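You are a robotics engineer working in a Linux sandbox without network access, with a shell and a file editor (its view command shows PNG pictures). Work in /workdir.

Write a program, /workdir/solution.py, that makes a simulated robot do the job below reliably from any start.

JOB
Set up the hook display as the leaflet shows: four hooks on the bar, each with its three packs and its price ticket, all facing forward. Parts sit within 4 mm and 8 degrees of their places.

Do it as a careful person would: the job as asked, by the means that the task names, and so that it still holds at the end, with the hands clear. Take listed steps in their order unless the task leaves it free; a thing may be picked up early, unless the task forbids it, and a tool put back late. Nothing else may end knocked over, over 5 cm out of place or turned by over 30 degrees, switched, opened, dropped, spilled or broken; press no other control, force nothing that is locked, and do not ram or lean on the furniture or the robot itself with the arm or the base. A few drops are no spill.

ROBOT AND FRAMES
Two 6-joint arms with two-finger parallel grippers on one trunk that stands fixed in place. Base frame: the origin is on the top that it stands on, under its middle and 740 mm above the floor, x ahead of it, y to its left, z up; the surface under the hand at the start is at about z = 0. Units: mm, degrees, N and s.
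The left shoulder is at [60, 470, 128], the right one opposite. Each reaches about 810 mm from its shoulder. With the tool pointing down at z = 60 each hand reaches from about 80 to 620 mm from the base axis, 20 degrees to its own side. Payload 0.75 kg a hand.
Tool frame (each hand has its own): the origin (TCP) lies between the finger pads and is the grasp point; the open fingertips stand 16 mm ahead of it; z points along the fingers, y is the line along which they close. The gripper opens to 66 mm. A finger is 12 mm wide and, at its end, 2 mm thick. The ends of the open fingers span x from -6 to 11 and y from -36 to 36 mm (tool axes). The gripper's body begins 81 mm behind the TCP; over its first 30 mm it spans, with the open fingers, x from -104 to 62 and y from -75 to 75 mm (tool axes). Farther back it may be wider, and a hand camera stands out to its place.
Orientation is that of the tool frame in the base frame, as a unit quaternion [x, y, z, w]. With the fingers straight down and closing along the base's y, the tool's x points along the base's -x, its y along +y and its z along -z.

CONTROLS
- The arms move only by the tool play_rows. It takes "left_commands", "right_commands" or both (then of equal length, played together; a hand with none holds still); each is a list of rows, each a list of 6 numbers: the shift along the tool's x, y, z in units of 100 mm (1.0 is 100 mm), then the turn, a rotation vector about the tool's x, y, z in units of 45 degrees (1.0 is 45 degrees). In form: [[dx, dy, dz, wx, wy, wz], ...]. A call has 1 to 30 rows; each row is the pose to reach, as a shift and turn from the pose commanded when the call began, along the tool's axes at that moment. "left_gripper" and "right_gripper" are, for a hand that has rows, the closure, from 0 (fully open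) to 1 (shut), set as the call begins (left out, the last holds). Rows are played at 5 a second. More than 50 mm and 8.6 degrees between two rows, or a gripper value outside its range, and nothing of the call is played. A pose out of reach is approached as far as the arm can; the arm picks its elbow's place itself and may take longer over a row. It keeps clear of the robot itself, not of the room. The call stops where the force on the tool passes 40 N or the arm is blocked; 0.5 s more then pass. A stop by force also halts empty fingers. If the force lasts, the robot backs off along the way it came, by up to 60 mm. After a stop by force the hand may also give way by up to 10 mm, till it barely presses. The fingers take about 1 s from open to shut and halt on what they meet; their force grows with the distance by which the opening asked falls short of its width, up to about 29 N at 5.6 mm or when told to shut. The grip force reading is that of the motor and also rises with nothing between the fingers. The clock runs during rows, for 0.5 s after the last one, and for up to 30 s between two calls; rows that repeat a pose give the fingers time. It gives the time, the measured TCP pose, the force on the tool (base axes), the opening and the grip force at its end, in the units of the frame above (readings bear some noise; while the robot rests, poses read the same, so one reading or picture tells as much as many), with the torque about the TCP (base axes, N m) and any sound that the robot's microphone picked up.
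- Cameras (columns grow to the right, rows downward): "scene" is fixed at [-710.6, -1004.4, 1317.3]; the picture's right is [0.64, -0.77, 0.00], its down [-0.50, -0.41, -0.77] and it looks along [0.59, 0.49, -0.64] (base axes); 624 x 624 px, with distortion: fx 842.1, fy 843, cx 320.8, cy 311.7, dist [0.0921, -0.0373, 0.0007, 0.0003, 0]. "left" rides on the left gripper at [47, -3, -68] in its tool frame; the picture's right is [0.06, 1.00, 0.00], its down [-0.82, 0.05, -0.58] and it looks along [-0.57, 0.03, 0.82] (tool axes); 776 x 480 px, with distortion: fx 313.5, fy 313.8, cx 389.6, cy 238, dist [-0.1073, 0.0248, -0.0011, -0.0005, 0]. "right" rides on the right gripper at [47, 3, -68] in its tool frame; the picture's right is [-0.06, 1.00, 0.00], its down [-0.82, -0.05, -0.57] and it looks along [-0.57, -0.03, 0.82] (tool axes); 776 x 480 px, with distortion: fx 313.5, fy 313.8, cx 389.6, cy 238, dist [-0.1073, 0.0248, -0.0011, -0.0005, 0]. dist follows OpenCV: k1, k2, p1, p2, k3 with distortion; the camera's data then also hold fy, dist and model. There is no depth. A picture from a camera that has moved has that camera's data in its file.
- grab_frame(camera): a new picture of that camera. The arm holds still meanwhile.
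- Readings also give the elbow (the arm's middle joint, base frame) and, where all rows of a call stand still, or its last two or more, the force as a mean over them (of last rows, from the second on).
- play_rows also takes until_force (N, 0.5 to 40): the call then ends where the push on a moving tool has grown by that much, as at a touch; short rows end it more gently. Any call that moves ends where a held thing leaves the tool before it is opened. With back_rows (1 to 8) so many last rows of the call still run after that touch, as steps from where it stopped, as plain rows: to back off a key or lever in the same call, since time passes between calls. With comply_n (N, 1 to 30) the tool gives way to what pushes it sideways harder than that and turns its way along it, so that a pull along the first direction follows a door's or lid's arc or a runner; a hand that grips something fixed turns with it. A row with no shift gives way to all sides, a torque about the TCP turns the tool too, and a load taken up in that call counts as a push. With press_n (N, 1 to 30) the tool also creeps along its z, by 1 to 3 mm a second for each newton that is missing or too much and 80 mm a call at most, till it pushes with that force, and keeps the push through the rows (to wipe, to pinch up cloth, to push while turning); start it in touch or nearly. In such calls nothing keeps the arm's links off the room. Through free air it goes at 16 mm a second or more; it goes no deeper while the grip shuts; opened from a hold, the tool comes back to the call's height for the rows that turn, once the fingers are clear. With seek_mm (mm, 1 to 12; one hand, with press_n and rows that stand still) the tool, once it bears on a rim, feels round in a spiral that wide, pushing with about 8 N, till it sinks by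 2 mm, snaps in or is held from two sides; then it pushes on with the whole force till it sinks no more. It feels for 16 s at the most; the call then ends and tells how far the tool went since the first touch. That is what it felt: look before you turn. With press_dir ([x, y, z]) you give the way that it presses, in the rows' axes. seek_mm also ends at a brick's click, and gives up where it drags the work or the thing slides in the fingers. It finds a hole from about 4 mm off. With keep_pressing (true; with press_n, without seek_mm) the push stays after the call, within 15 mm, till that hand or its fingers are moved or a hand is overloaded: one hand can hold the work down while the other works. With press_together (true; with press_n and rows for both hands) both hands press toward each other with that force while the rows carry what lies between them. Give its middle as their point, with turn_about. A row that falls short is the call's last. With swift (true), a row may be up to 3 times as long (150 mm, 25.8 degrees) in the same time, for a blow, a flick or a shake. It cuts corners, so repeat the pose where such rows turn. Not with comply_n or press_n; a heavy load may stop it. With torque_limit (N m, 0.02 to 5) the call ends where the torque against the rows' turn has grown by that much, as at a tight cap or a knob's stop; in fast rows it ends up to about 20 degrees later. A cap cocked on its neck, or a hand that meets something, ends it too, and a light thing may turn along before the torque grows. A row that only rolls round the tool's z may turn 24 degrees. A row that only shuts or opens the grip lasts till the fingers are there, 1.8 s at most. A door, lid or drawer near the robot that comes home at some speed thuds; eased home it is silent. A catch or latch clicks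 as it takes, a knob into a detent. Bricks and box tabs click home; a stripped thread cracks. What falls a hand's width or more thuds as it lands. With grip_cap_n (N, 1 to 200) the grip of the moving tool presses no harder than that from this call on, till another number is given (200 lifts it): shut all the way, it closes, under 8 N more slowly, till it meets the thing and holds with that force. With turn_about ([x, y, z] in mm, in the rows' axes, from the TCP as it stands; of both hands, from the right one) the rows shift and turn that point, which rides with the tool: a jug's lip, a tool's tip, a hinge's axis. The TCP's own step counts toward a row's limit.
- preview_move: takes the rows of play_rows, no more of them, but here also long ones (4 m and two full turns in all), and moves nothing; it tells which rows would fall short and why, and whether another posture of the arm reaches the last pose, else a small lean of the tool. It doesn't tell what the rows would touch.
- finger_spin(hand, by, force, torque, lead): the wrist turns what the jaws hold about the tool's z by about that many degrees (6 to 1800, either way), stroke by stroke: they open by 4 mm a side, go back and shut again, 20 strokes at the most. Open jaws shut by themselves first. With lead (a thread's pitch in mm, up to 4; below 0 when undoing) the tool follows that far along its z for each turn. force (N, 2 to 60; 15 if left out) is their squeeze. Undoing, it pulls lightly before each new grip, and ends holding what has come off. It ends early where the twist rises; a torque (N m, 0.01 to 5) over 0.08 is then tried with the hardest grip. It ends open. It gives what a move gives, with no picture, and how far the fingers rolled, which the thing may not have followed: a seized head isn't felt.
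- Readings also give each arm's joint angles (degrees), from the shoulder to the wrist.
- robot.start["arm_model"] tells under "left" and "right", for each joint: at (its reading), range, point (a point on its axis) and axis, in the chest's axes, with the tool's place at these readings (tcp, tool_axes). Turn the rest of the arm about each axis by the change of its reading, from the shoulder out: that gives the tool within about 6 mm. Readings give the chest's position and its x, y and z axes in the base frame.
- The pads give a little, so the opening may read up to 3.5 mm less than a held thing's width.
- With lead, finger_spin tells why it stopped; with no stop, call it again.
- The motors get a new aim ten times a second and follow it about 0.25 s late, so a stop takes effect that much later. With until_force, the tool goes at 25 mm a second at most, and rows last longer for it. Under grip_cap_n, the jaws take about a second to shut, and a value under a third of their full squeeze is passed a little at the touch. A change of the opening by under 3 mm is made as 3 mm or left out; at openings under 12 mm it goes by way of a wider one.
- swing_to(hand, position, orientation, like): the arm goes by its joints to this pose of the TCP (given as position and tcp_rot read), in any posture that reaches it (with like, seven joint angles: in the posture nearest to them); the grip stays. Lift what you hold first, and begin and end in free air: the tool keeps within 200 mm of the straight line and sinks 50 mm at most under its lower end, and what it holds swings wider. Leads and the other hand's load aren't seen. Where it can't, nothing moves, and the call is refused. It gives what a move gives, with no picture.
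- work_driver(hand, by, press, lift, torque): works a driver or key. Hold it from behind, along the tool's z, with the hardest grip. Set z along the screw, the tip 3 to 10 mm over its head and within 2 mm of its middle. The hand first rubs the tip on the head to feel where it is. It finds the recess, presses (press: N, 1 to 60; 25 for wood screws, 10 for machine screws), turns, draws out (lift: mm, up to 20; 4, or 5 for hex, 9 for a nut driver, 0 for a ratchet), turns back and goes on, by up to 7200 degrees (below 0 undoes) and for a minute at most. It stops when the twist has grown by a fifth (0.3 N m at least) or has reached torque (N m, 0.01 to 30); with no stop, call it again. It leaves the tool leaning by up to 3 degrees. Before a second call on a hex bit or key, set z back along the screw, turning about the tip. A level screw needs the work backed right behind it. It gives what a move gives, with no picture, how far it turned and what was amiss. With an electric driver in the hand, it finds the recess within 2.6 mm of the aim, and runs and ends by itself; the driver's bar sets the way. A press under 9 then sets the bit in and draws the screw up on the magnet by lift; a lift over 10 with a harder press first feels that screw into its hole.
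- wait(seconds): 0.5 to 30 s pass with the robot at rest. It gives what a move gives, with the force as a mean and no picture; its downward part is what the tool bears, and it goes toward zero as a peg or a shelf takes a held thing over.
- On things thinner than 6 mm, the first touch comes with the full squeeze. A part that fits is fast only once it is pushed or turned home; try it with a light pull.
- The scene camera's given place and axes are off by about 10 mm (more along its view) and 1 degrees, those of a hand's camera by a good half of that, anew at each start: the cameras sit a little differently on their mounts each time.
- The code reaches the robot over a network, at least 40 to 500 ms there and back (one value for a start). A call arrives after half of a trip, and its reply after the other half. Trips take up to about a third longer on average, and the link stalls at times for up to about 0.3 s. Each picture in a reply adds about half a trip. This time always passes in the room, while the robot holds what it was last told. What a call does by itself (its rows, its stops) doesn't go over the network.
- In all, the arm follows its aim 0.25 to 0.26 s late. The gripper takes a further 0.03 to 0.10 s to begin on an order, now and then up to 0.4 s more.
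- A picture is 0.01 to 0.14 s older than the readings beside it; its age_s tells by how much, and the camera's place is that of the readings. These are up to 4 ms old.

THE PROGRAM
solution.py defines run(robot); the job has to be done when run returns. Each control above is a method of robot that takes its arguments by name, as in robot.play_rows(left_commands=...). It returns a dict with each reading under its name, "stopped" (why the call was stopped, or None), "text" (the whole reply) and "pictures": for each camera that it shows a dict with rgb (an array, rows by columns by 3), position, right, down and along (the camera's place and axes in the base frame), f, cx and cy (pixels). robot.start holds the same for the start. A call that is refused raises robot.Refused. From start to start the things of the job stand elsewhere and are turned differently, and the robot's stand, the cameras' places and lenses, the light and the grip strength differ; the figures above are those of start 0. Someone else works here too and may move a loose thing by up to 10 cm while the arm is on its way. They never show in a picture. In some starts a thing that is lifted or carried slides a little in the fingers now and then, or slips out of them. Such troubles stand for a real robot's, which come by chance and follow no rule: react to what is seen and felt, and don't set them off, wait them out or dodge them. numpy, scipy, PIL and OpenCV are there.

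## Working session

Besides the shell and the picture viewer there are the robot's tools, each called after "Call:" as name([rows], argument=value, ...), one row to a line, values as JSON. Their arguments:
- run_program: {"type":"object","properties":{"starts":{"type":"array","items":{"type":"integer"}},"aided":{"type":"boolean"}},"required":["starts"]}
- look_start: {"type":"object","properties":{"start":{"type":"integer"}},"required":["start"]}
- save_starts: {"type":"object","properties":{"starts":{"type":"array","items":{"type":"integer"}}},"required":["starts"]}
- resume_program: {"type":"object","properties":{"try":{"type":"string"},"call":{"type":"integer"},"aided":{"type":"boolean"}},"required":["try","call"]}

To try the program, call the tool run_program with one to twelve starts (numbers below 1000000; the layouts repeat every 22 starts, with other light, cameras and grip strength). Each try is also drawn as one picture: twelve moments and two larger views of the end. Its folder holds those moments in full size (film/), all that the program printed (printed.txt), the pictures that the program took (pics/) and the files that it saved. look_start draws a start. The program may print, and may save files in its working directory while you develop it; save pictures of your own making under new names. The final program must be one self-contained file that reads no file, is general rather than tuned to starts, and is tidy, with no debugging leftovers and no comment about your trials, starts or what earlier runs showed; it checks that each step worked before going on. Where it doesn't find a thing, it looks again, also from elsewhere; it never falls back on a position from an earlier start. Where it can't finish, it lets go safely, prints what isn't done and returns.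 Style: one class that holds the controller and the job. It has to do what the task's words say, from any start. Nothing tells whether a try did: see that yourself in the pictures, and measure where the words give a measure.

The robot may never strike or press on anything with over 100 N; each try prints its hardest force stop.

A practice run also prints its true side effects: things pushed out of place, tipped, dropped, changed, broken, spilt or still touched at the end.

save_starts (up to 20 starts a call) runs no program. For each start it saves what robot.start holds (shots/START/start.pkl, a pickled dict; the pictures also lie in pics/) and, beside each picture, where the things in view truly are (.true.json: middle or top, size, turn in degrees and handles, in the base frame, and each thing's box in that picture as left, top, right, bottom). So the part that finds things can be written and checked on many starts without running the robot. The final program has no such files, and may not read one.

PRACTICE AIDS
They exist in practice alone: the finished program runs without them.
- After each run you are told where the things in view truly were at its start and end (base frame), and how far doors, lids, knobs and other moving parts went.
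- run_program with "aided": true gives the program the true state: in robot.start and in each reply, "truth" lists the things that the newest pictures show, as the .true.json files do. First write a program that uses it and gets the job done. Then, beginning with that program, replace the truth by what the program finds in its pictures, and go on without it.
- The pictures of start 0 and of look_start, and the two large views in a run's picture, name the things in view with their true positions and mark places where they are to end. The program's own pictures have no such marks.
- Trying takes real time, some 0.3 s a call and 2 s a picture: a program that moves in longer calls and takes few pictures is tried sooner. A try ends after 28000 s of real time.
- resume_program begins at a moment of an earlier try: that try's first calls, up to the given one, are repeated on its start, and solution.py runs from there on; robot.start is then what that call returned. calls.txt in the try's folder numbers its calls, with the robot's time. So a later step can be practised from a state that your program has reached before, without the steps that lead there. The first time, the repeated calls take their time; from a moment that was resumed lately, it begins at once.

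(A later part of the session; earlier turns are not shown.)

Call:
run_program(starts=[154,155,156,157,158,159,160,161,162,163,164,165])

```text
start 154: the program ran to its end; ended at 1314 s after 735 calls; force stops 0; side effects: none; picture: runs/052_start154/film.png
truly, at the start (base frame, mm): display hook middle [603.0, 237.0, 23.0], turned -104.0 degrees; green price ticket middle [412.0, -428.0, 27.0], turned -90.0 degrees; scourer pack middle [70.0, -324.0, 52.0], turned -51.0 degrees; scourer pack middle [161.0, -34.0, 52.0], turned -92.0 degrees; scourer pack middle [202.0, -127.0, 52.0], turned 69.0 degrees; display hook middle [269.0, 310.0, 23.0], turned 23.0 degrees; blue price ticket middle [412.0, -332.0, 27.0], turned -90.0 degrees; rim block pack middle [361.0, 434.0, 62.0], turned 140.0 degrees; rim block pack middle [339.0, 0.0, 62.0], turned 133.0 degrees; rim block pack middle [258.0, 432.0, 62.0], turned 94.0 degrees; display hook middle [77.0, 172.0, 23.0], turned -74.0 degrees; red price ticket middle [468.0, -428.0, 27.0], turned -90.0 degrees; lint sheet pack middle [248.0, -274.0, 67.0], turned -112.0 degrees; lint sheet pack middle [153.0, 322.0, 67.0], turned -76.0 degrees; lint sheet pack middle [425.0, 407.0, 67.0], turned 55.0 degrees; display hook middle [302.0, 99.0, 23.0], turned 38.0 degrees
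truly, at the end (base frame, mm): display hook middle [384.0, -59.0, 196.0], turned -90.0 degrees; green price ticket middle [433.0, 119.0, 232.0], turned -89.0 degrees; scourer pack middle [355.0, 119.0, 147.0], turned -90.0 degrees; scourer pack middle [410.0, 119.0, 147.0], turned -90.0 degrees; scourer pack middle [381.0, 119.0, 147.0], turned -90.0 degrees; display hook middle [384.0, -149.0, 196.0], turned -90.0 degrees; blue price ticket middle [433.0, 30.0, 232.0], turned -89.0 degrees; rim block pack middle [355.0, 30.0, 137.0], turned -90.0 degrees; rim block pack middle [410.0, 30.0, 137.0], turned -90.0 degrees; rim block pack middle [383.0, 30.0, 137.0], turned -90.0 degrees; display hook middle [384.0, 30.0, 196.0], turned -90.0 degrees; red price ticket middle [433.0, -58.0, 232.0], turned -90.0 degrees; lint sheet pack middle [411.0, -59.0, 132.0], turned -90.0 degrees; lint sheet pack middle [381.0, -59.0, 132.0], turned -90.0 degrees; lint sheet pack middle [355.0, -59.0, 132.0], turned -90.0 degrees; display hook middle [384.0, 119.0, 196.0], turned -90.0 degrees
Setback: a blue pack slipped out of the left hand.
The display is set up.

start 155: the program ran to its end; ended at 1326 s after 730 calls; force stops 0; side effects: none; picture: runs/052_start155/film.png
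truly, at the start (base frame, mm): display hook middle [320.0, 439.0, 23.0], turned -81.0 degrees; green price ticket middle [362.0, -378.0, 27.0], turned -90.0 degrees; scourer pack middle [320.0, -93.0, 52.0], turned 78.0 degrees; scourer pack middle [618.0, 314.0, 52.0], turned -78.0 degrees; scourer pack middle [185.0, -135.0, 52.0], turned 164.0 degrees; display hook middle [593.0, 441.0, 23.0], turned 37.0 degrees; blue price ticket middle [362.0, -282.0, 27.0], turned -90.0 degrees; rim block pack middle [291.0, 80.0, 62.0], turned 120.0 degrees; rim block pack middle [336.0, -13.0, 62.0], turned 71.0 degrees; rim block pack middle [279.0, 352.0, 62.0], turned 118.0 degrees; display hook middle [67.0, 287.0, 23.0], turned -172.0 degrees; red price ticket middle [418.0, -378.0, 27.0], turned -90.0 degrees; lint sheet pack middle [179.0, -361.0, 67.0], turned 74.0 degrees; lint sheet pack middle [238.0, -63.0, 67.0], turned -138.0 degrees; lint sheet pack middle [195.0, 570.0, 67.0], turned -150.0 degrees; display hook middle [553.0, 214.0, 23.0], turned 82.0 degrees
truly, at the end (base frame, mm): display hook middle [334.0, -11.0, 196.0], turned -90.0 degrees; green price ticket middle [384.0, 168.0, 232.0], turned -90.0 degrees; scourer pack middle [331.0, 169.0, 147.0], turned -90.0 degrees; scourer pack middle [361.0, 169.0, 147.0], turned -90.0 degrees; scourer pack middle [305.0, 169.0, 147.0], turned -90.0 degrees; display hook middle [334.0, 80.0, 196.0], turned -90.0 degrees; blue price ticket middle [383.0, 80.0, 232.0], turned -89.0 degrees; rim block pack middle [304.0, 80.0, 137.0], turned -90.0 degrees; rim block pack middle [333.0, 80.0, 137.0], turned -90.0 degrees; rim block pack middle [360.0, 80.0, 137.0], turned -90.0 degrees; display hook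 middle [334.0, -99.0, 196.0], turned -90.0 degrees; red price ticket middle [383.0, -11.0, 232.0], turned -91.0 degrees; lint sheet pack middle [304.0, -11.0, 132.0], turned -90.0 degrees; lint sheet pack middle [360.0, -11.0, 132.0], turned -90.0 degrees; lint sheet pack middle [333.0, -11.0, 132.0], turned -90.0 degrees; display hook middle [334.0, 169.0, 196.0], turned -90.0 degrees
Setback: a blue pack slid in the left hand.
Setback: a green pack slipped out of the left hand.
The display is set up.

start 156: the program ran to its end; ended at 1705 s after 793 calls; force stops 0; side effects: none; picture: runs/052_start156/film.png
truly, at the start (base frame, mm): display hook middle [235.0, 391.0, 23.0], turned 110.0 degrees; green price ticket middle [412.0, -428.0, 27.0], turned -90.0 degrees; scourer pack middle [228.0, -83.0, 52.0], turned -132.0 degrees; scourer pack middle [173.0, 72.0, 52.0], turned 144.0 degrees; scourer pack middle [156.0, -113.0, 52.0], turned -72.0 degrees; display hook middle [632.0, 121.0, 23.0], turned 26.0 degrees; blue price ticket middle [412.0, -332.0, 27.0], turned -90.0 degrees; rim block pack middle [339.0, 345.0, 62.0], turned -117.0 degrees; rim block pack middle [268.0, 23.0, 62.0], turned 168.0 degrees; rim block pack middle [403.0, 296.0, 62.0], turned -116.0 degrees; display hook middle [389.0, -23.0, 23.0], turned -132.0 degrees; red price ticket middle [468.0, -428.0, 27.0], turned -90.0 degrees; lint sheet pack middle [336.0, -483.0, 67.0], turned 67.0 degrees; lint sheet pack middle [201.0, 153.0, 67.0], turned 164.0 degrees; lint sheet pack middle [590.0, 267.0, 67.0], turned -105.0 degrees; yellow price ticket middle [468.0, -332.0, 27.0], turned -90.0 degrees
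truly, at the end (base frame, mm): display hook middle [384.0, 120.0, 196.0], turned -90.0 degrees; green price ticket middle [433.0, 120.0, 232.0], turned -90.0 degrees; scourer pack middle [409.0, 120.0, 147.0], turned -90.0 degrees; scourer pack middle [383.0, 120.0, 147.0], turned -90.0 degrees; scourer pack middle [353.0, 120.0, 147.0], turned -90.0 degrees; display hook middle [384.0, -60.0, 196.0], turned -90.0 degrees; blue price ticket middle [433.0, 31.0, 232.0], turned -89.0 degrees; rim block pack middle [382.0, 31.0, 137.0], turned -90.0 degrees; rim block pack middle [410.0, 31.0, 137.0], turned -90.0 degrees; rim block pack middle [354.0, 31.0, 137.0], turned -90.0 degrees; display hook middle [384.0, -150.0, 196.0], turned -90.0 degrees; red price ticket middle [432.0, -60.0, 232.0], turned -91.0 degrees; lint sheet pack middle [382.0, -60.0, 132.0], turned -90.0 degrees; lint sheet pack middle [354.0, -60.0, 132.0], turned -90.0 degrees; lint sheet pack middle [409.0, -60.0, 132.0], turned -90.0 degrees; display hook middle [384.0, 31.0, 196.0], turned -90.0 degrees
Setback: a hook slipped out of the left hand.
Setback: a red pack slipped out of the right hand.
The display is set up.

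start 157: the program ran to its end; ended at 1939 s after 922 calls; force stops 0; side effects: none; picture: runs/052_start157/film.png
truly, at the start (base frame, mm): display hook middle [379.0, 354.0, 23.0], turned -91.0 degrees; green price ticket middle [412.0, -428.0, 27.0], turned -90.0 degrees; scourer pack middle [306.0, -495.0, 52.0], turned 29.0 degrees; scourer pack middle [190.0, 389.0, 52.0], turned -71.0 degrees; scourer pack middle [253.0, -213.0, 52.0], turned -99.0 degrees; display hook middle [627.0, 407.0, 23.0], turned 156.0 degrees; blue price ticket middle [412.0, -332.0, 27.0], turned -90.0 degrees; rim block pack middle [639.0, 96.0, 62.0], turned -24.0 degrees; rim block pack middle [298.0, -110.0, 62.0], turned 27.0 degrees; rim block pack middle [574.0, 294.0, 62.0], turned -131.0 degrees; display hook middle [423.0, 166.0, 23.0], turned -116.0 degrees; red price ticket middle [468.0, -428.0, 27.0], turned -90.0 degrees; lint sheet pack middle [357.0, -91.0, 67.0], turned -80.0 degrees; lint sheet pack middle [196.0, 528.0, 67.0], turned -141.0 degrees; lint sheet pack middle [254.0, 453.0, 67.0], turned -10.0 degrees; display hook middle [291.0, 68.0, 23.0], turned 176.0 degrees
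truly, at the end (base frame, mm): display hook middle [384.0, 31.0, 196.0], turned -90.0 degrees; green price ticket middle [433.0, 120.0, 232.0], turned -90.0 degrees; scourer pack middle [351.0, 120.0, 147.0], turned -90.0 degrees; scourer pack middle [382.0, 120.0, 147.0], turned -90.0 degrees; scourer pack middle [409.0, 120.0, 147.0], turned -90.0 degrees; display hook middle [384.0, -61.0, 196.0], turned -90.0 degrees; blue price ticket middle [433.0, 32.0, 232.0], turned -91.0 degrees; rim block pack middle [409.0, 31.0, 137.0], turned -90.0 degrees; rim block pack middle [354.0, 31.0, 137.0], turned -90.0 degrees; rim block pack middle [381.0, 31.0, 137.0], turned -90.0 degrees; display hook middle [423.0, 166.0, 23.0], turned -116.0 degrees; red price ticket middle [432.0, -60.0, 232.0], turned -90.0 degrees; lint sheet pack middle [411.0, -61.0, 132.0], turned -90.0 degrees; lint sheet pack middle [355.0, -61.0, 132.0], turned -90.0 degrees; lint sheet pack middle [382.0, -60.0, 132.0], turned -90.0 degrees; display hook middle [384.0, 120.0, 196.0], turned -90.0 degrees
Setback: a blue pack slid in the right hand.
Setback: a red pack slid in the right hand.
Not done: hook 4, yellow pack 1, yellow pack 2, green pack 3, yellow pack 3, yellow ticket.

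start 158: the program ran to its end; ended at 1418 s after 772 calls; force stops 0; side effects: none; picture: runs/052_start158/film.png
truly, at the start (base frame, mm): display hook middle [429.0, 436.0, 23.0], turned 68.0 degrees; green price ticket middle [362.0, -478.0, 27.0], turned -90.0 degrees; scourer pack middle [317.0, -372.0, 52.0], turned -114.0 degrees; scourer pack middle [263.0, 303.0, 52.0], turned 105.0 degrees; scourer pack middle [215.0, -72.0, 52.0], turned -27.0 degrees; display hook middle [445.0, 343.0, 23.0], turned 79.0 degrees; blue price ticket middle [362.0, -382.0, 27.0], turned -90.0 degrees; rim block pack middle [315.0, -110.0, 62.0], turned -111.0 degrees; rim block pack middle [236.0, -609.0, 62.0], turned 103.0 degrees; rim block pack middle [204.0, 381.0, 62.0], turned -30.0 degrees; display hook middle [522.0, 241.0, 15.0], turned 78.0 degrees; red price ticket middle [418.0, -478.0, 27.0], turned -90.0 degrees; lint sheet pack middle [312.0, -193.0, 67.0], turned 122.0 degrees; lint sheet pack middle [184.0, 252.0, 67.0], turned 84.0 degrees; lint sheet pack middle [80.0, 253.0, 67.0], turned 121.0 degrees; display hook middle [596.0, -88.0, 23.0], turned 158.0 degrees
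truly, at the end (base frame, mm): display hook middle [334.0, 70.0, 196.0], turned -90.0 degrees; green price ticket middle [383.0, 70.0, 232.0], turned -89.0 degrees; scourer pack middle [304.0, 70.0, 147.0], turned -90.0 degrees; scourer pack middle [332.0, 70.0, 147.0], turned -90.0 degrees; scourer pack middle [360.0, 70.0, 147.0], turned -90.0 degrees; display hook middle [334.0, -109.0, 196.0], turned -90.0 degrees; blue price ticket middle [383.0, -19.0, 232.0], turned -90.0 degrees; rim block pack middle [304.0, -20.0, 137.0], turned -90.0 degrees; rim block pack middle [360.0, -20.0, 137.0], turned -90.0 degrees; rim block pack middle [331.0, -20.0, 137.0], turned -90.0 degrees; display hook middle [334.0, -20.0, 196.0], turned -90.0 degrees; red price ticket middle [383.0, -110.0, 232.0], turned -91.0 degrees; lint sheet pack middle [359.0, -109.0, 132.0], turned -90.0 degrees; lint sheet pack middle [332.0, -109.0, 132.0], turned -90.0 degrees; lint sheet pack middle [303.0, -109.0, 132.0], turned -90.0 degrees; display hook middle [334.0, -200.0, 196.0], turned -90.0 degrees
Setback: the fingers missed a yellow pack.
The display is set up.

start 159: the program ran to its end; ended at 1374 s after 785 calls; force stops 0; side effects: none; picture: runs/052_start159/film.png
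truly, at the start (base frame, mm): display hook middle [247.0, 404.0, 23.0], turned -88.0 degrees; green price ticket middle [412.0, -528.0, 27.0], turned -90.0 degrees; scourer pack middle [224.0, -148.0, 52.0], turned -170.0 degrees; scourer pack middle [118.0, -44.0, 52.0], turned -22.0 degrees; scourer pack middle [284.0, -594.0, 52.0], turned -10.0 degrees; display hook middle [393.0, 335.0, 23.0], turned 50.0 degrees; blue price ticket middle [412.0, -432.0, 27.0], turned -90.0 degrees; rim block pack middle [357.0, -69.0, 62.0], turned -13.0 degrees; rim block pack middle [395.0, -192.0, 62.0], turned -170.0 degrees; rim block pack middle [268.0, -29.0, 62.0], turned 86.0 degrees; display hook middle [319.0, 36.0, 23.0], turned -173.0 degrees; red price ticket middle [468.0, -528.0, 27.0], turned -90.0 degrees; lint sheet pack middle [226.0, -534.0, 67.0], turned -1.0 degrees; lint sheet pack middle [511.0, 264.0, 67.0], turned 80.0 degrees; lint sheet pack middle [328.0, 204.0, 67.0], turned -85.0 degrees; display hook middle [633.0, 442.0, 23.0], turned 134.0 degrees
truly, at the end (base frame, mm): display hook middle [384.0, 18.0, 196.0], turned -90.0 degrees; green price ticket middle [434.0, 18.0, 232.0], turned -90.0 degrees; scourer pack middle [353.0, 18.0, 147.0], turned -90.0 degrees; scourer pack middle [382.0, 18.0, 147.0], turned -90.0 degrees; scourer pack middle [410.0, 18.0, 147.0], turned -90.0 degrees; display hook middle [384.0, -161.0, 196.0], turned -90.0 degrees; blue price ticket middle [433.0, -69.0, 232.0], turned -91.0 degrees; rim block pack middle [383.0, -69.0, 137.0], turned -90.0 degrees; rim block pack middle [354.0, -69.0, 137.0], turned -90.0 degrees; rim block pack middle [411.0, -69.0, 137.0], turned -90.0 degrees; display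 hook middle [384.0, -249.0, 196.0], turned -90.0 degrees; red price ticket middle [433.0, -160.0, 232.0], turned -90.0 degrees; lint sheet pack middle [411.0, -161.0, 132.0], turned -90.0 degrees; lint sheet pack middle [355.0, -161.0, 132.0], turned -90.0 degrees; lint sheet pack middle [382.0, -161.0, 132.0], turned -90.0 degrees; display hook middle [384.0, -69.0, 196.0], turned -90.0 degrees
The display is set up.

start 160: the program ran to its end; ended at 1516 s after 689 calls; force stops 0; side effects: none; picture: runs/052_start160/film.png
truly, at the start (base frame, mm): green price ticket middle [362.0, -478.0, 27.0], turned -90.0 degrees; scourer pack middle [279.0, -443.0, 52.0], turned 153.0 degrees; scourer pack middle [305.0, 64.0, 52.0], turned 78.0 degrees; scourer pack middle [339.0, -35.0, 52.0], turned 60.0 degrees; display hook middle [166.0, 69.0, 23.0], turned -35.0 degrees; blue price ticket middle [362.0, -382.0, 27.0], turned -90.0 degrees; rim block pack middle [190.0, -50.0, 62.0], turned -87.0 degrees; rim block pack middle [486.0, -130.0, 62.0], turned -76.0 degrees; rim block pack middle [246.0, 249.0, 62.0], turned 44.0 degrees; display hook middle [542.0, 14.0, 23.0], turned 100.0 degrees; red price ticket middle [418.0, -478.0, 27.0], turned -90.0 degrees; lint sheet pack middle [374.0, -306.0, 67.0], turned 149.0 degrees; lint sheet pack middle [108.0, 271.0, 67.0], turned -72.0 degrees; lint sheet pack middle [358.0, 381.0, 67.0], turned -83.0 degrees; display hook middle [582.0, 157.0, 23.0], turned 177.0 degrees; yellow price ticket middle [418.0, -382.0, 27.0], turned -90.0 degrees
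truly, at the end (base frame, mm): display hook middle [334.0, -20.0, 196.0], turned -90.0 degrees; green price ticket middle [383.0, 69.0, 232.0], turned -89.0 degrees; scourer pack middle [304.0, 69.0, 147.0], turned -90.0 degrees; scourer pack middle [333.0, 69.0, 147.0], turned -90.0 degrees; scourer pack middle [361.0, 69.0, 147.0], turned -90.0 degrees; display hook middle [334.0, 69.0, 196.0], turned -90.0 degrees; blue price ticket middle [383.0, -19.0, 232.0], turned -91.0 degrees; rim block pack middle [360.0, -19.0, 137.0], turned -90.0 degrees; rim block pack middle [303.0, -19.0, 137.0], turned -90.0 degrees; rim block pack middle [332.0, -19.0, 137.0], turned -90.0 degrees; display hook middle [334.0, -200.0, 196.0], turned -90.0 degrees; red price ticket middle [383.0, -110.0, 232.0], turned -91.0 degrees; lint sheet pack middle [360.0, -110.0, 132.0], turned -90.0 degrees; lint sheet pack middle [331.0, -110.0, 132.0], turned -90.0 degrees; lint sheet pack middle [304.0, -110.0, 132.0], turned -90.0 degrees; display hook middle [334.0, -110.0, 196.0], turned -90.0 degrees
The display is set up.

start 161: the program ran to its end; ended at 1344 s after 745 calls; force stops 0; side effects: none; picture: runs/052_start161/film.png
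truly, at the start (base frame, mm): display hook middle [43.0, 175.0, 23.0], turned -90.0 degrees; green price ticket middle [412.0, -528.0, 27.0], turned -90.0 degrees; scourer pack middle [504.0, -515.0, 52.0], turned -90.0 degrees; scourer pack middle [120.0, 344.0, 52.0], turned -28.0 degrees; scourer pack middle [514.0, -280.0, 52.0], turned -178.0 degrees; display hook middle [324.0, -41.0, 23.0], turned -11.0 degrees; blue price ticket middle [412.0, -432.0, 27.0], turned -90.0 degrees; rim block pack middle [619.0, 62.0, 62.0], turned 175.0 degrees; rim block pack middle [573.0, -163.0, 62.0], turned -63.0 degrees; rim block pack middle [342.0, 347.0, 62.0], turned 31.0 degrees; display hook middle [528.0, 58.0, 23.0], turned -155.0 degrees; red price ticket middle [468.0, -528.0, 27.0], turned -90.0 degrees; lint sheet pack middle [226.0, -411.0, 67.0], turned 74.0 degrees; lint sheet pack middle [225.0, 100.0, 67.0], turned 93.0 degrees; lint sheet pack middle [357.0, 413.0, 67.0], turned -55.0 degrees; display hook middle [302.0, 183.0, 23.0], turned -30.0 degrees
truly, at the end (base frame, mm): display hook middle [384.0, 19.0, 196.0], turned -90.0 degrees; green price ticket middle [433.0, 19.0, 232.0], turned -90.0 degrees; scourer pack middle [410.0, 19.0, 147.0], turned -90.0 degrees; scourer pack middle [355.0, 19.0, 147.0], turned -90.0 degrees; scourer pack middle [381.0, 19.0, 147.0], turned -90.0 degrees; display hook middle [384.0, -159.0, 196.0], turned -90.0 degrees; blue price ticket middle [433.0, -71.0, 232.0], turned -90.0 degrees; rim block pack middle [410.0, -71.0, 137.0], turned -90.0 degrees; rim block pack middle [382.0, -71.0, 137.0], turned -90.0 degrees; rim block pack middle [354.0, -71.0, 137.0], turned -90.0 degrees; display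 hook middle [384.0, -250.0, 196.0], turned -90.0 degrees; lint sheet pack middle [410.0, -159.0, 132.0], turned -90.0 degrees; lint sheet pack middle [355.0, -159.0, 132.0], turned -90.0 degrees; lint sheet pack middle [382.0, -159.0, 132.0], turned -90.0 degrees; display hook middle [384.0, -71.0, 196.0], turned -90.0 degrees; drain stick pack middle [355.0, -250.0, 142.0], turned -90.0 degrees
Not done: hook 4.

start 162: the program ran to its end; ended at 1448 s after 875 calls; force stops 0; side effects: none; picture: runs/052_start162/film.png
truly, at the start (base frame, mm): display hook middle [594.0, 228.0, 23.0], turned 1.0 degrees; green price ticket middle [412.0, -328.0, 27.0], turned -90.0 degrees; scourer pack middle [142.0, 97.0, 52.0], turned 139.0 degrees; scourer pack middle [207.0, -175.0, 52.0], turned -2.0 degrees; display hook middle [651.0, 487.0, 23.0], turned 152.0 degrees; blue price ticket middle [412.0, -232.0, 27.0], turned -90.0 degrees; rim block pack middle [139.0, 302.0, 62.0], turned -90.0 degrees; rim block pack middle [322.0, -48.0, 62.0], turned 138.0 degrees; rim block pack middle [289.0, 135.0, 62.0], turned -76.0 degrees; display hook middle [347.0, 415.0, 23.0], turned 172.0 degrees; red price ticket middle [468.0, -328.0, 27.0], turned -90.0 degrees; lint sheet pack middle [150.0, -75.0, 67.0], turned 13.0 degrees; lint sheet pack middle [358.0, 117.0, 67.0], turned -166.0 degrees; lint sheet pack middle [495.0, 292.0, 67.0], turned 164.0 degrees; display hook middle [316.0, 586.0, 23.0], turned -65.0 degrees; yellow price ticket middle [468.0, -232.0, 27.0], turned -90.0 degrees
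truly, at the end (base frame, mm): display hook middle [384.0, 40.0, 196.0], turned -90.0 degrees; green price ticket middle [433.0, 219.0, 232.0], turned -90.0 degrees; scourer pack middle [381.0, 220.0, 147.0], turned -90.0 degrees; scourer pack middle [411.0, 220.0, 147.0], turned -90.0 degrees; scourer pack middle [355.0, 220.0, 147.0], turned -90.0 degrees; display hook middle [384.0, -49.0, 196.0], turned -90.0 degrees; blue price ticket middle [433.0, 130.0, 232.0], turned -89.0 degrees; rim block pack middle [355.0, 130.0, 137.0], turned -90.0 degrees; rim block pack middle [381.0, 130.0, 137.0], turned -90.0 degrees; rim block pack middle [411.0, 130.0, 137.0], turned -90.0 degrees; display hook middle [384.0, 130.0, 196.0], turned -90.0 degrees; red price ticket middle [433.0, 40.0, 232.0], turned -88.0 degrees; lint sheet pack middle [355.0, 40.0, 132.0], turned -90.0 degrees; lint sheet pack middle [411.0, 40.0, 132.0], turned -90.0 degrees; lint sheet pack middle [382.0, 40.0, 132.0], turned -90.0 degrees; display hook middle [384.0, 220.0, 196.0], turned -90.0 degrees
Setback: the fingers missed a hook.
Setback: a blue pack slipped out of the left hand.
Setback: a red pack slipped out of the left hand.
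The display is set up.

start 163: the program ran to its end; ended at 5182 s after 1709 calls; force stops 0; side effects: none; picture: runs/052_start163/film.png
truly, at the start (base frame, mm): display hook middle [608.0, 502.0, 23.0], turned 105.0 degrees; green price ticket middle [412.0, -428.0, 27.0], turned -90.0 degrees; scourer pack middle [363.0, -513.0, 52.0], turned -156.0 degrees; scourer pack middle [221.0, 221.0, 52.0], turned -54.0 degrees; scourer pack middle [224.0, -376.0, 52.0], turned 79.0 degrees; display hook middle [426.0, 516.0, 23.0], turned 113.0 degrees; blue price ticket middle [412.0, -332.0, 27.0], turned -90.0 degrees; rim block pack middle [577.0, 404.0, 62.0], turned 7.0 degrees; rim block pack middle [392.0, -88.0, 62.0], turned 140.0 degrees; rim block pack middle [285.0, 296.0, 62.0], turned -27.0 degrees; display hook middle [668.0, 208.0, 23.0], turned 33.0 degrees; red price ticket middle [468.0, -428.0, 27.0], turned -90.0 degrees; lint sheet pack middle [245.0, -536.0, 67.0], turned 167.0 degrees; lint sheet pack middle [62.0, 278.0, 67.0], turned 23.0 degrees; lint sheet pack middle [302.0, 105.0, 67.0], turned -81.0 degrees; yellow price ticket middle [468.0, -332.0, 27.0], turned -90.0 degrees
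truly, at the end (base frame, mm): display hook middle [384.0, -148.0, 196.0], turned -90.0 degrees; green price ticket middle [433.0, 119.0, 232.0], turned -89.0 degrees; scourer pack middle [383.0, 119.0, 147.0], turned -90.0 degrees; scourer pack middle [410.0, 119.0, 147.0], turned -90.0 degrees; scourer pack middle [353.0, 119.0, 147.0], turned -90.0 degrees; display hook middle [384.0, 119.0, 196.0], turned -90.0 degrees; blue price ticket middle [433.0, 31.0, 232.0], turned -91.0 degrees; rim block pack middle [382.0, 31.0, 137.0], turned -90.0 degrees; rim block pack middle [409.0, 31.0, 137.0], turned -90.0 degrees; rim block pack middle [354.0, 31.0, 137.0], turned -90.0 degrees; display hook middle [384.0, 31.0, 196.0], turned -90.0 degrees; red price ticket middle [468.0, -428.0, 27.0], turned -90.0 degrees; lint sheet pack middle [245.0, -536.0, 67.0], turned 167.0 degrees; lint sheet pack middle [62.0, 278.0, 67.0], turned 23.0 degrees; lint sheet pack middle [227.0, 80.0, 67.0], turned -71.0 degrees; yellow price ticket middle [432.0, -148.0, 232.0], turned -91.0 degrees
Setback: the hand no longer fits at a hook.
Setback: the fingers missed a hook.
Setback: the fingers missed a hook.
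Setback: the fingers missed a hook.
Setback: the fingers missed a hook.
Setback: the fingers missed a hook.
Setback: the fingers missed a hook.
Setback: the fingers missed a hook.
Setback: the fingers missed a hook.
Setback: the fingers missed a hook.
Setback: the fingers missed a hook.
Setback: the right arm was stopped.
Setback: the fingers missed a hook.
Setback: the fingers missed a hook.
Setback: the fingers missed a hook.
Setback: the fingers missed a hook.
Setback: the fingers missed a hook.
Setback: a hook does not show clearly.
Setback: the fingers missed a hook.
Setback: the fingers missed a hook.
Setback: the fingers missed a hook.
Setback: the fingers missed a hook.
Setback: the fingers missed a hook.
Setback: the fingers missed a hook.
Setback: the fingers missed a hook.
Setback: the fingers missed a hook.
Setback: the fingers missed a hook.
Setback: the fingers missed a hook.
Setback: the fingers missed a hook.
Setback: the fingers missed a hook.
Setback: the fingers missed a hook.
Setback: the fingers missed a hook.
Setback: the fingers missed a hook.
Setback: the fingers missed a hook.
Setback: the fingers missed a hook.
Setback: the fingers missed a hook.
Setback: the fingers missed a hook.
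Setback: the right arm was stopped.
Setback: the fingers missed a hook.
Setback: the fingers missed a hook.
Setback: the fingers missed a hook.
Setback: the fingers missed a hook.
Setback: the fingers missed a hook.
Setback: the fingers missed a hook.
Setback: the fingers missed a hook.
Setback: the right arm is not where it was sent.
Setback: the right arm was stopped.
Setback: the fingers missed a hook.
Setback: the fingers missed a hook.
Setback: the fingers missed a hook.
Setback: the fingers missed a hook.
Setback: the right arm was stopped.
Not done: hook 3, red pack 1, yellow pack 1, red pack 2, yellow pack 2, red pack 3, yellow pack 3, red ticket.

start 164: the program ran to its end; ended at 1805 s after 796 calls; force stops 0; side effects: none; picture: runs/052_start164/film.png
truly, at the start (base frame, mm): display hook middle [191.0, 504.0, 23.0], turned -144.0 degrees; green price ticket middle [412.0, -328.0, 27.0], turned -90.0 degrees; scourer pack middle [89.0, -218.0, 52.0], turned -26.0 degrees; scourer pack middle [374.0, 515.0, 52.0], turned 35.0 degrees; scourer pack middle [314.0, -39.0, 52.0], turned -16.0 degrees; blue price ticket middle [412.0, -232.0, 27.0], turned -90.0 degrees; rim block pack middle [331.0, 417.0, 62.0], turned 172.0 degrees; rim block pack middle [389.0, 59.0, 62.0], turned -70.0 degrees; rim block pack middle [522.0, 663.0, 62.0], turned 149.0 degrees; display hook middle [345.0, 637.0, 23.0], turned -115.0 degrees; red price ticket middle [468.0, -328.0, 27.0], turned -90.0 degrees; lint sheet pack middle [149.0, 12.0, 67.0], turned 101.0 degrees; lint sheet pack middle [243.0, 132.0, 67.0], turned -160.0 degrees; lint sheet pack middle [551.0, 294.0, 67.0], turned 52.0 degrees; yellow price ticket middle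 [468.0, -232.0, 27.0], turned -90.0 degrees; drain stick pack middle [332.0, 144.0, 57.0], turned -12.0 degrees
truly, at the end (base frame, mm): display hook middle [384.0, 129.0, 196.0], turned -90.0 degrees; green price ticket middle [434.0, 218.0, 232.0], turned -90.0 degrees; scourer pack middle [353.0, 218.0, 147.0], turned -90.0 degrees; scourer pack middle [382.0, 218.0, 147.0], turned -90.0 degrees; scourer pack middle [411.0, 218.0, 147.0], turned -90.0 degrees; display hook middle [384.0, 218.0, 196.0], turned -90.0 degrees; blue price ticket middle [433.0, 129.0, 232.0], turned -89.0 degrees; rim block pack middle [382.0, 129.0, 137.0], turned -90.0 degrees; rim block pack middle [410.0, 129.0, 137.0], turned -90.0 degrees; rim block pack middle [354.0, 129.0, 137.0], turned -90.0 degrees; display hook middle [384.0, 39.0, 196.0], turned -90.0 degrees; red price ticket middle [434.0, 39.0, 232.0], turned -90.0 degrees; lint sheet pack middle [381.0, 39.0, 132.0], turned -90.0 degrees; lint sheet pack middle [410.0, 39.0, 132.0], turned -90.0 degrees; lint sheet pack middle [354.0, 39.0, 132.0], turned -90.0 degrees; display hook middle [384.0, -50.0, 196.0], turned -90.0 degrees
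Setback: a hook is not where it was.
Setback: a hook does not show clearly.
The display is set up.

start 165: the program ran to its end; ended at 1314 s after 762 calls; force stops 0; side effects: none; picture: runs/052_start165/film.png
truly, at the start (base frame, mm): display hook middle [311.0, 441.0, 23.0], turned -171.0 degrees; green price ticket middle [412.0, -428.0, 27.0], turned -90.0 degrees; scourer pack middle [178.0, -397.0, 52.0], turned -92.0 degrees; scourer pack middle [169.0, 214.0, 52.0], turned -12.0 degrees; scourer pack middle [214.0, -57.0, 52.0], turned -155.0 degrees; display hook middle [477.0, 571.0, 23.0], turned 121.0 degrees; blue price ticket middle [412.0, -332.0, 27.0], turned -90.0 degrees; rim block pack middle [321.0, -6.0, 62.0], turned -123.0 degrees; rim block pack middle [308.0, -361.0, 62.0], turned -28.0 degrees; rim block pack middle [278.0, 334.0, 62.0], turned -48.0 degrees; display hook middle [578.0, 144.0, 23.0], turned -50.0 degrees; red price ticket middle [468.0, -428.0, 27.0], turned -90.0 degrees; lint sheet pack middle [331.0, -515.0, 67.0], turned -173.0 degrees; lint sheet pack middle [206.0, 153.0, 67.0], turned -173.0 degrees; lint sheet pack middle [631.0, 467.0, 67.0], turned 170.0 degrees; display hook middle [544.0, -10.0, 23.0], turned -57.0 degrees
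truly, at the end (base frame, mm): display hook middle [384.0, 29.0, 196.0], turned -90.0 degrees; green price ticket middle [432.0, 120.0, 232.0], turned -90.0 degrees; scourer pack middle [355.0, 120.0, 147.0], turned -90.0 degrees; scourer pack middle [382.0, 120.0, 147.0], turned -90.0 degrees; scourer pack middle [409.0, 120.0, 147.0], turned -90.0 degrees; display hook middle [384.0, -60.0, 196.0], turned -90.0 degrees; blue price ticket middle [434.0, 29.0, 232.0], turned -90.0 degrees; rim block pack middle [410.0, 29.0, 137.0], turned -90.0 degrees; rim block pack middle [355.0, 29.0, 137.0], turned -90.0 degrees; rim block pack middle [382.0, 29.0, 137.0], turned -90.0 degrees; display hook middle [384.0, -150.0, 196.0], turned -90.0 degrees; red price ticket middle [433.0, -60.0, 232.0], turned -91.0 degrees; lint sheet pack middle [410.0, -60.0, 132.0], turned -90.0 degrees; lint sheet pack middle [381.0, -60.0, 132.0], turned -90.0 degrees; lint sheet pack middle [355.0, -60.0, 132.0], turned -90.0 degrees; display hook middle [384.0, 120.0, 196.0], turned -90.0 degrees
The display is set up.
```

```bash
cd /workdir; cat dev/tl.py dev/zoom.py; ls runs/052_start163/film | head -30
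```

```text
# tl.py run t0 t1 scale cols [step]: montage of the pictures taken between two robot times -> tmp/m.jpg
import sys,glob,json,cv2,numpy as np,os
r='/workdir/runs/'+sys.argv[1]; t0,t1,sc,cols=float(sys.argv[2]),float(sys.argv[3]),float(sys.argv[4]),int(sys.argv[5]); step=int(sys.argv[6]) if len(sys.argv)>6 else 1
g=[(int(c[0]),float(c[1])) for c in map(str.split,open(r+'/calls.txt')) if c[3]=='grab_frame']
fs=sorted((f for f in glob.glob(r+'/pics/*.png') if not os.path.basename(f).startswith('000')),key=lambda f:int(os.path.basename(f).split('_')[0]))
assert len(fs)==len(g),(len(fs),len(g))
ims=[]
for (c,t),f in [x for x in zip(g,fs) if t0<=x[0][1]<=t1][::step]:
    im=cv2.resize(cv2.imread(f),None,fx=sc,fy=sc,interpolation=cv2.INTER_AREA); im=np.clip(255*(im/255.)**.8,0,255).astype(np.uint8)
    cv2.putText(im,f'{os.path.basename(f)[:-4]} c{c} t{t:.0f}',(4,12),0,.4,(0,255,255),1); ims.append(im)
print(len(ims))
while len(ims)%cols: ims.append(ims[0]*0)
cv2.imwrite('/workdir/tmp/m.jpg',np.vstack([np.hstack(ims[k:k+cols]) for k in range(0,len(ims),cols)]),[1,88])
# zoom.py run cam x y z half t0 t1 step cols: upright crops about a point -> tmp/m.jpg
import sys,glob,json,cv2,numpy as np,os
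r='/workdir/runs/'+sys.argv[1]; cam=sys.argv[2]; c=np.array(list(map(float,sys.argv[3:6]))); half,t0,t1=map(float,sys.argv[6:9]); step,cols=map(int,sys.argv[9:11])
g=[(int(k[0]),float(k[1])) for k in map(str.split,open(r+'/calls.txt')) if k[3]=='grab_frame']
fs=sorted((f for f in glob.glob(r+'/pics/*.png') if not os.path.basename(f).startswith('000')),key=lambda f:int(os.path.basename(f).split('_')[0]))
ims=[]; N=1500//cols
for (k,t),f in [x for x in zip(g[-len(fs):],fs) if t0<=x[0][1]<=t1 and cam in x[1]][::step]:
    p=json.load(open(f[:-3]+'json')); R=np.array([p['right'],p['down'],p['along']]); e=np.array(p['position'])
    w=(c-e)/np.linalg.norm(c-e); a=np.cross(w,[0,0,1]); a/=np.linalg.norm(a); u=np.cross(w,a)
    G=np.stack(np.meshgrid(np.linspace(-half,half,N),np.linspace(-half,half,N)),-1)
    P=(c+G[...,:1]*a+G[...,1:]*u-e)@R.T; q=P[...,:2]/np.maximum(P[...,2:],1); r2=(q**2).sum(-1,keepdims=True)
    q=q*(1+p['dist'][0]*r2+p['dist'][1]*r2**2)*p['f']+[p['cx'],p['cy']]
    im=cv2.remap(cv2.imread(f),q.astype(np.float32),None,cv2.INTER_CUBIC); im=np.clip(255*(im/255.)**.7,0,255).astype(np.uint8)
    cv2.putText(im,f'{os.path.basename(f)[:-4]} c{k} t{t:.0f}',(4,12),0,.4,(0,0,255),1); ims.append(im)
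print(len(ims))
while len(ims)%cols: ims.append(ims[0]*0)
cv2.imwrite('/workdir/tmp/m.jpg',np.vstack([np.hstack(ims[k:k+cols]) for k in range(0,len(ims),cols)]),[1,88])
00_0s.png
01_79s.png
02_218s.png
03_398s.png
04_633s.png
05_1293s.png
06_1641s.png
07_2277s.png
08_2805s.png
09_3469s.png
10_4744s.png
11_5182s.png
```

View /workdir/runs/052_start161/film.png

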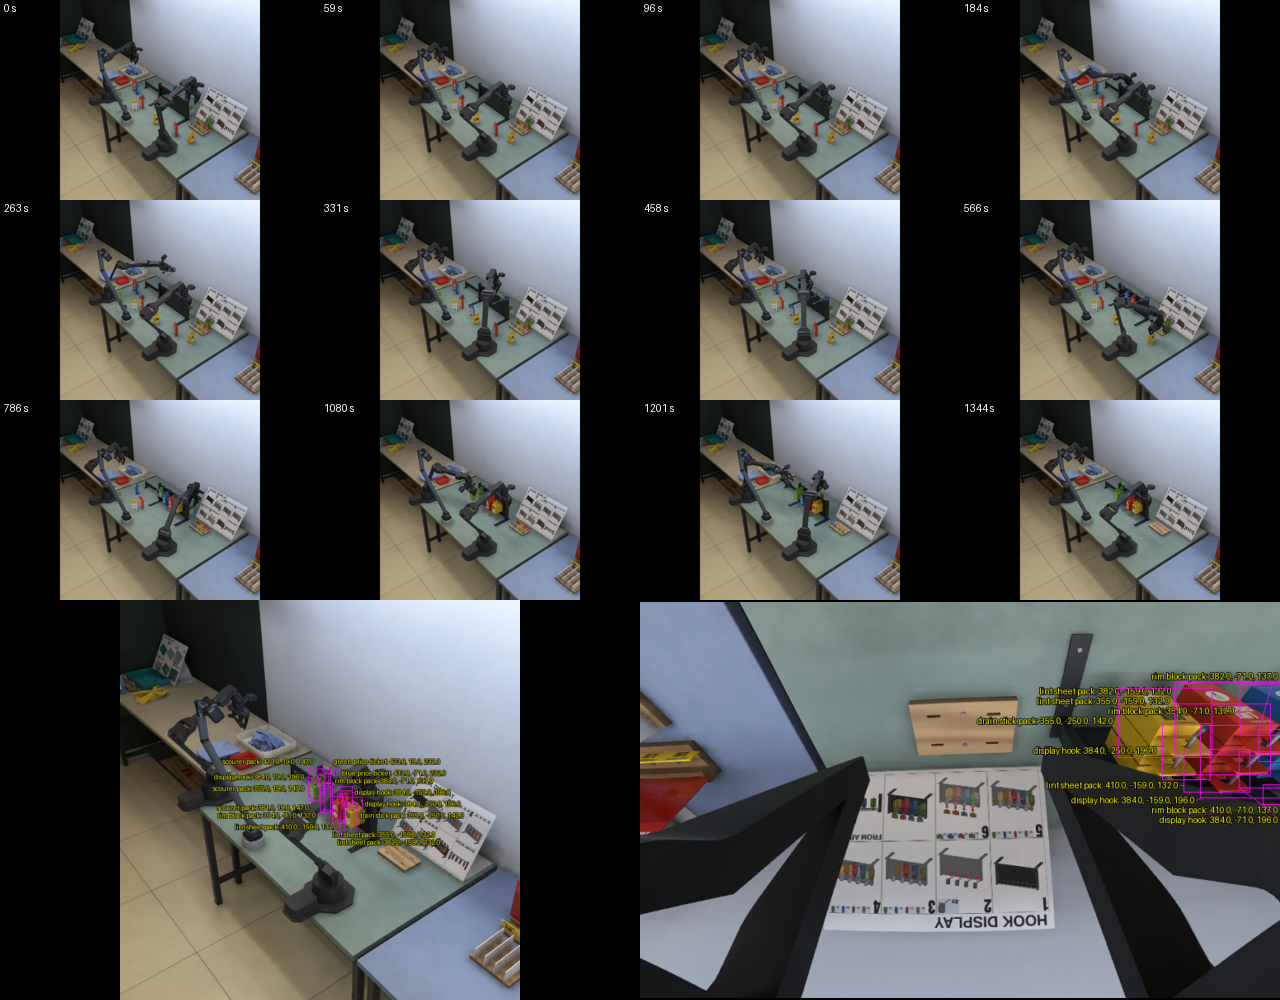

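View /workdir/runs/052_start163/film.png

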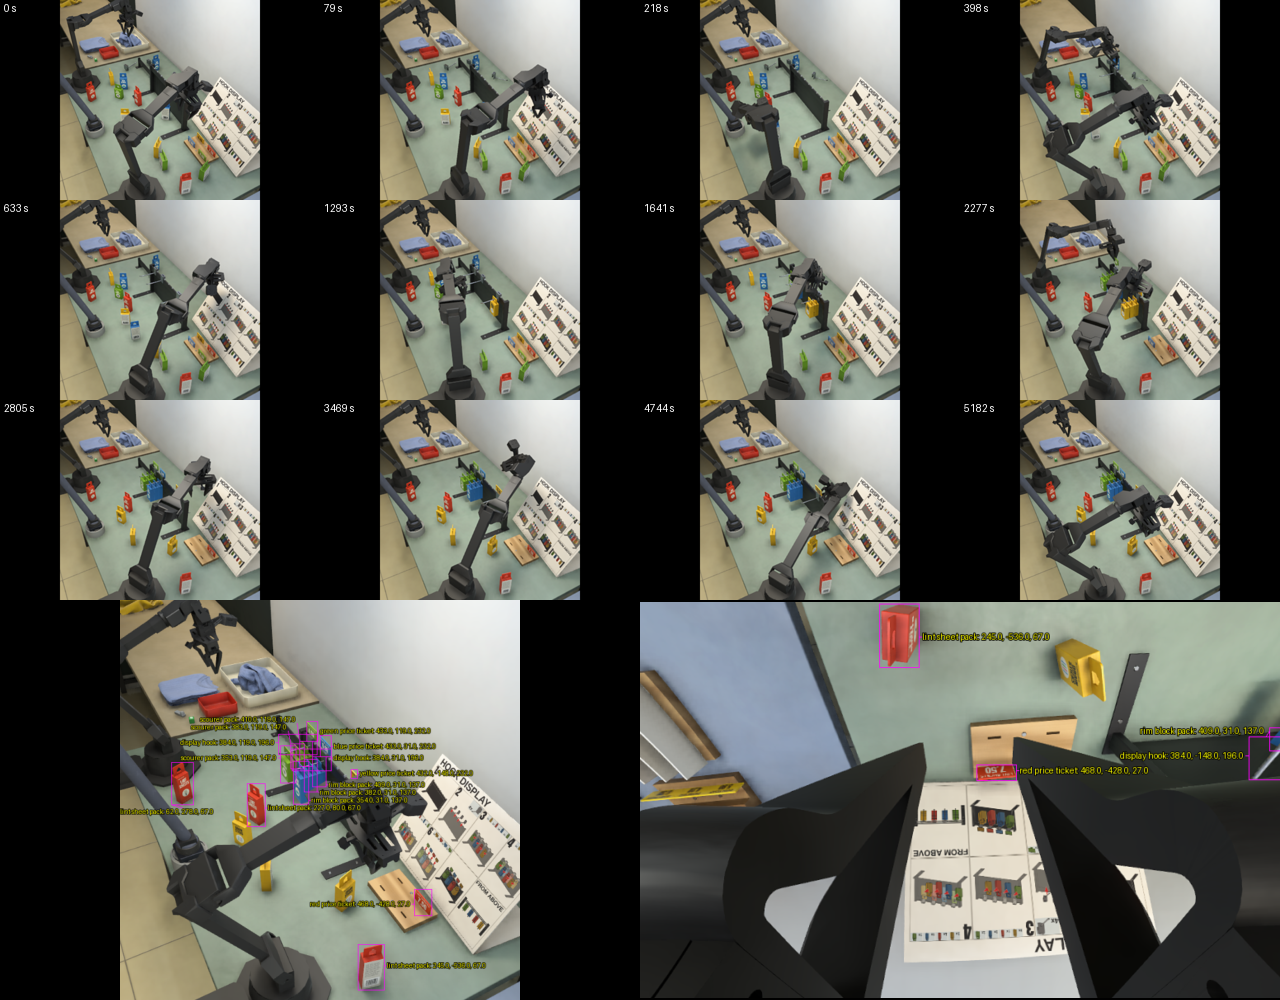

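```bash
cd /workdir && ls -d runs/*start{9,31,53,75,97,119,141,207} 2>/dev/null; for r in runs/*start{119,141,207}; do echo $r; sort $r/printed.txt | uniq -c; done; python dev/tl.py 052_start163 560 900 0.48 4
```

```text
runs/013_start31
runs/032_start53
runs/035_start75
runs/035_start97
runs/038_start119
runs/041_start207
runs/042_start141
runs/038_start119
      1 The display is set up.
runs/042_start141
      1 Not done: blue ticket.
      1 Setback: a blue pack slipped out of the left hand.
      1 Setback: a blue ticket slipped out of the left hand.
      1 Setback: the fingers missed a hook.
      1 Setback: the hand no longer fits at a hook.
runs/041_start207
      1 The display is set up.
25
```

View /workdir/tmp/m.jpg

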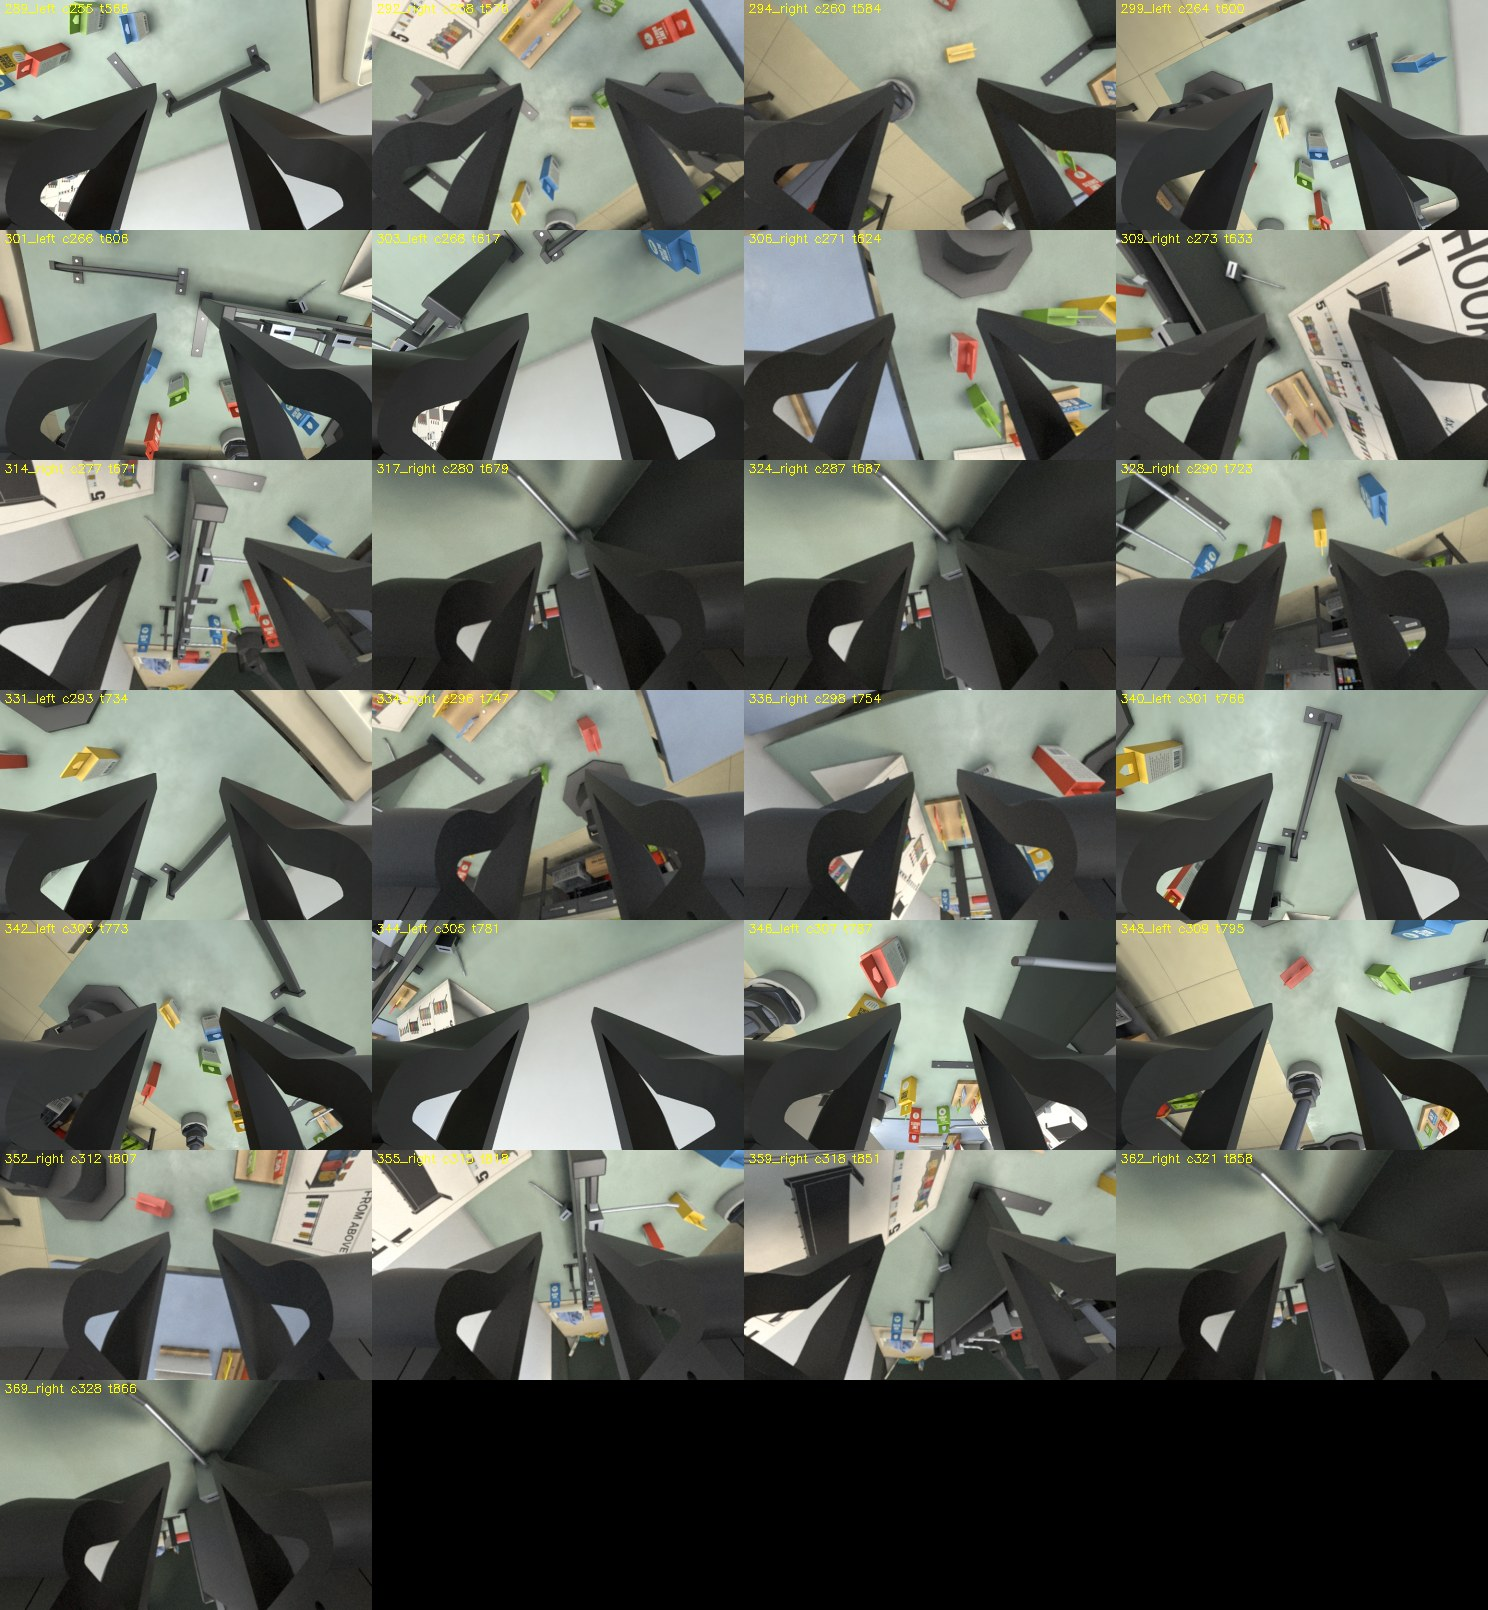

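Call:
save_starts(starts=[161,163,157])

```text
shots/161: start.pkl, pics/000_scene.true.json, pics/000_right.true.json, pics/000_left.true.json
shots/163: start.pkl, pics/000_scene.true.json, pics/000_right.true.json, pics/000_left.true.json
shots/157: start.pkl, pics/000_scene.true.json, pics/000_right.true.json, pics/000_left.true.json
```

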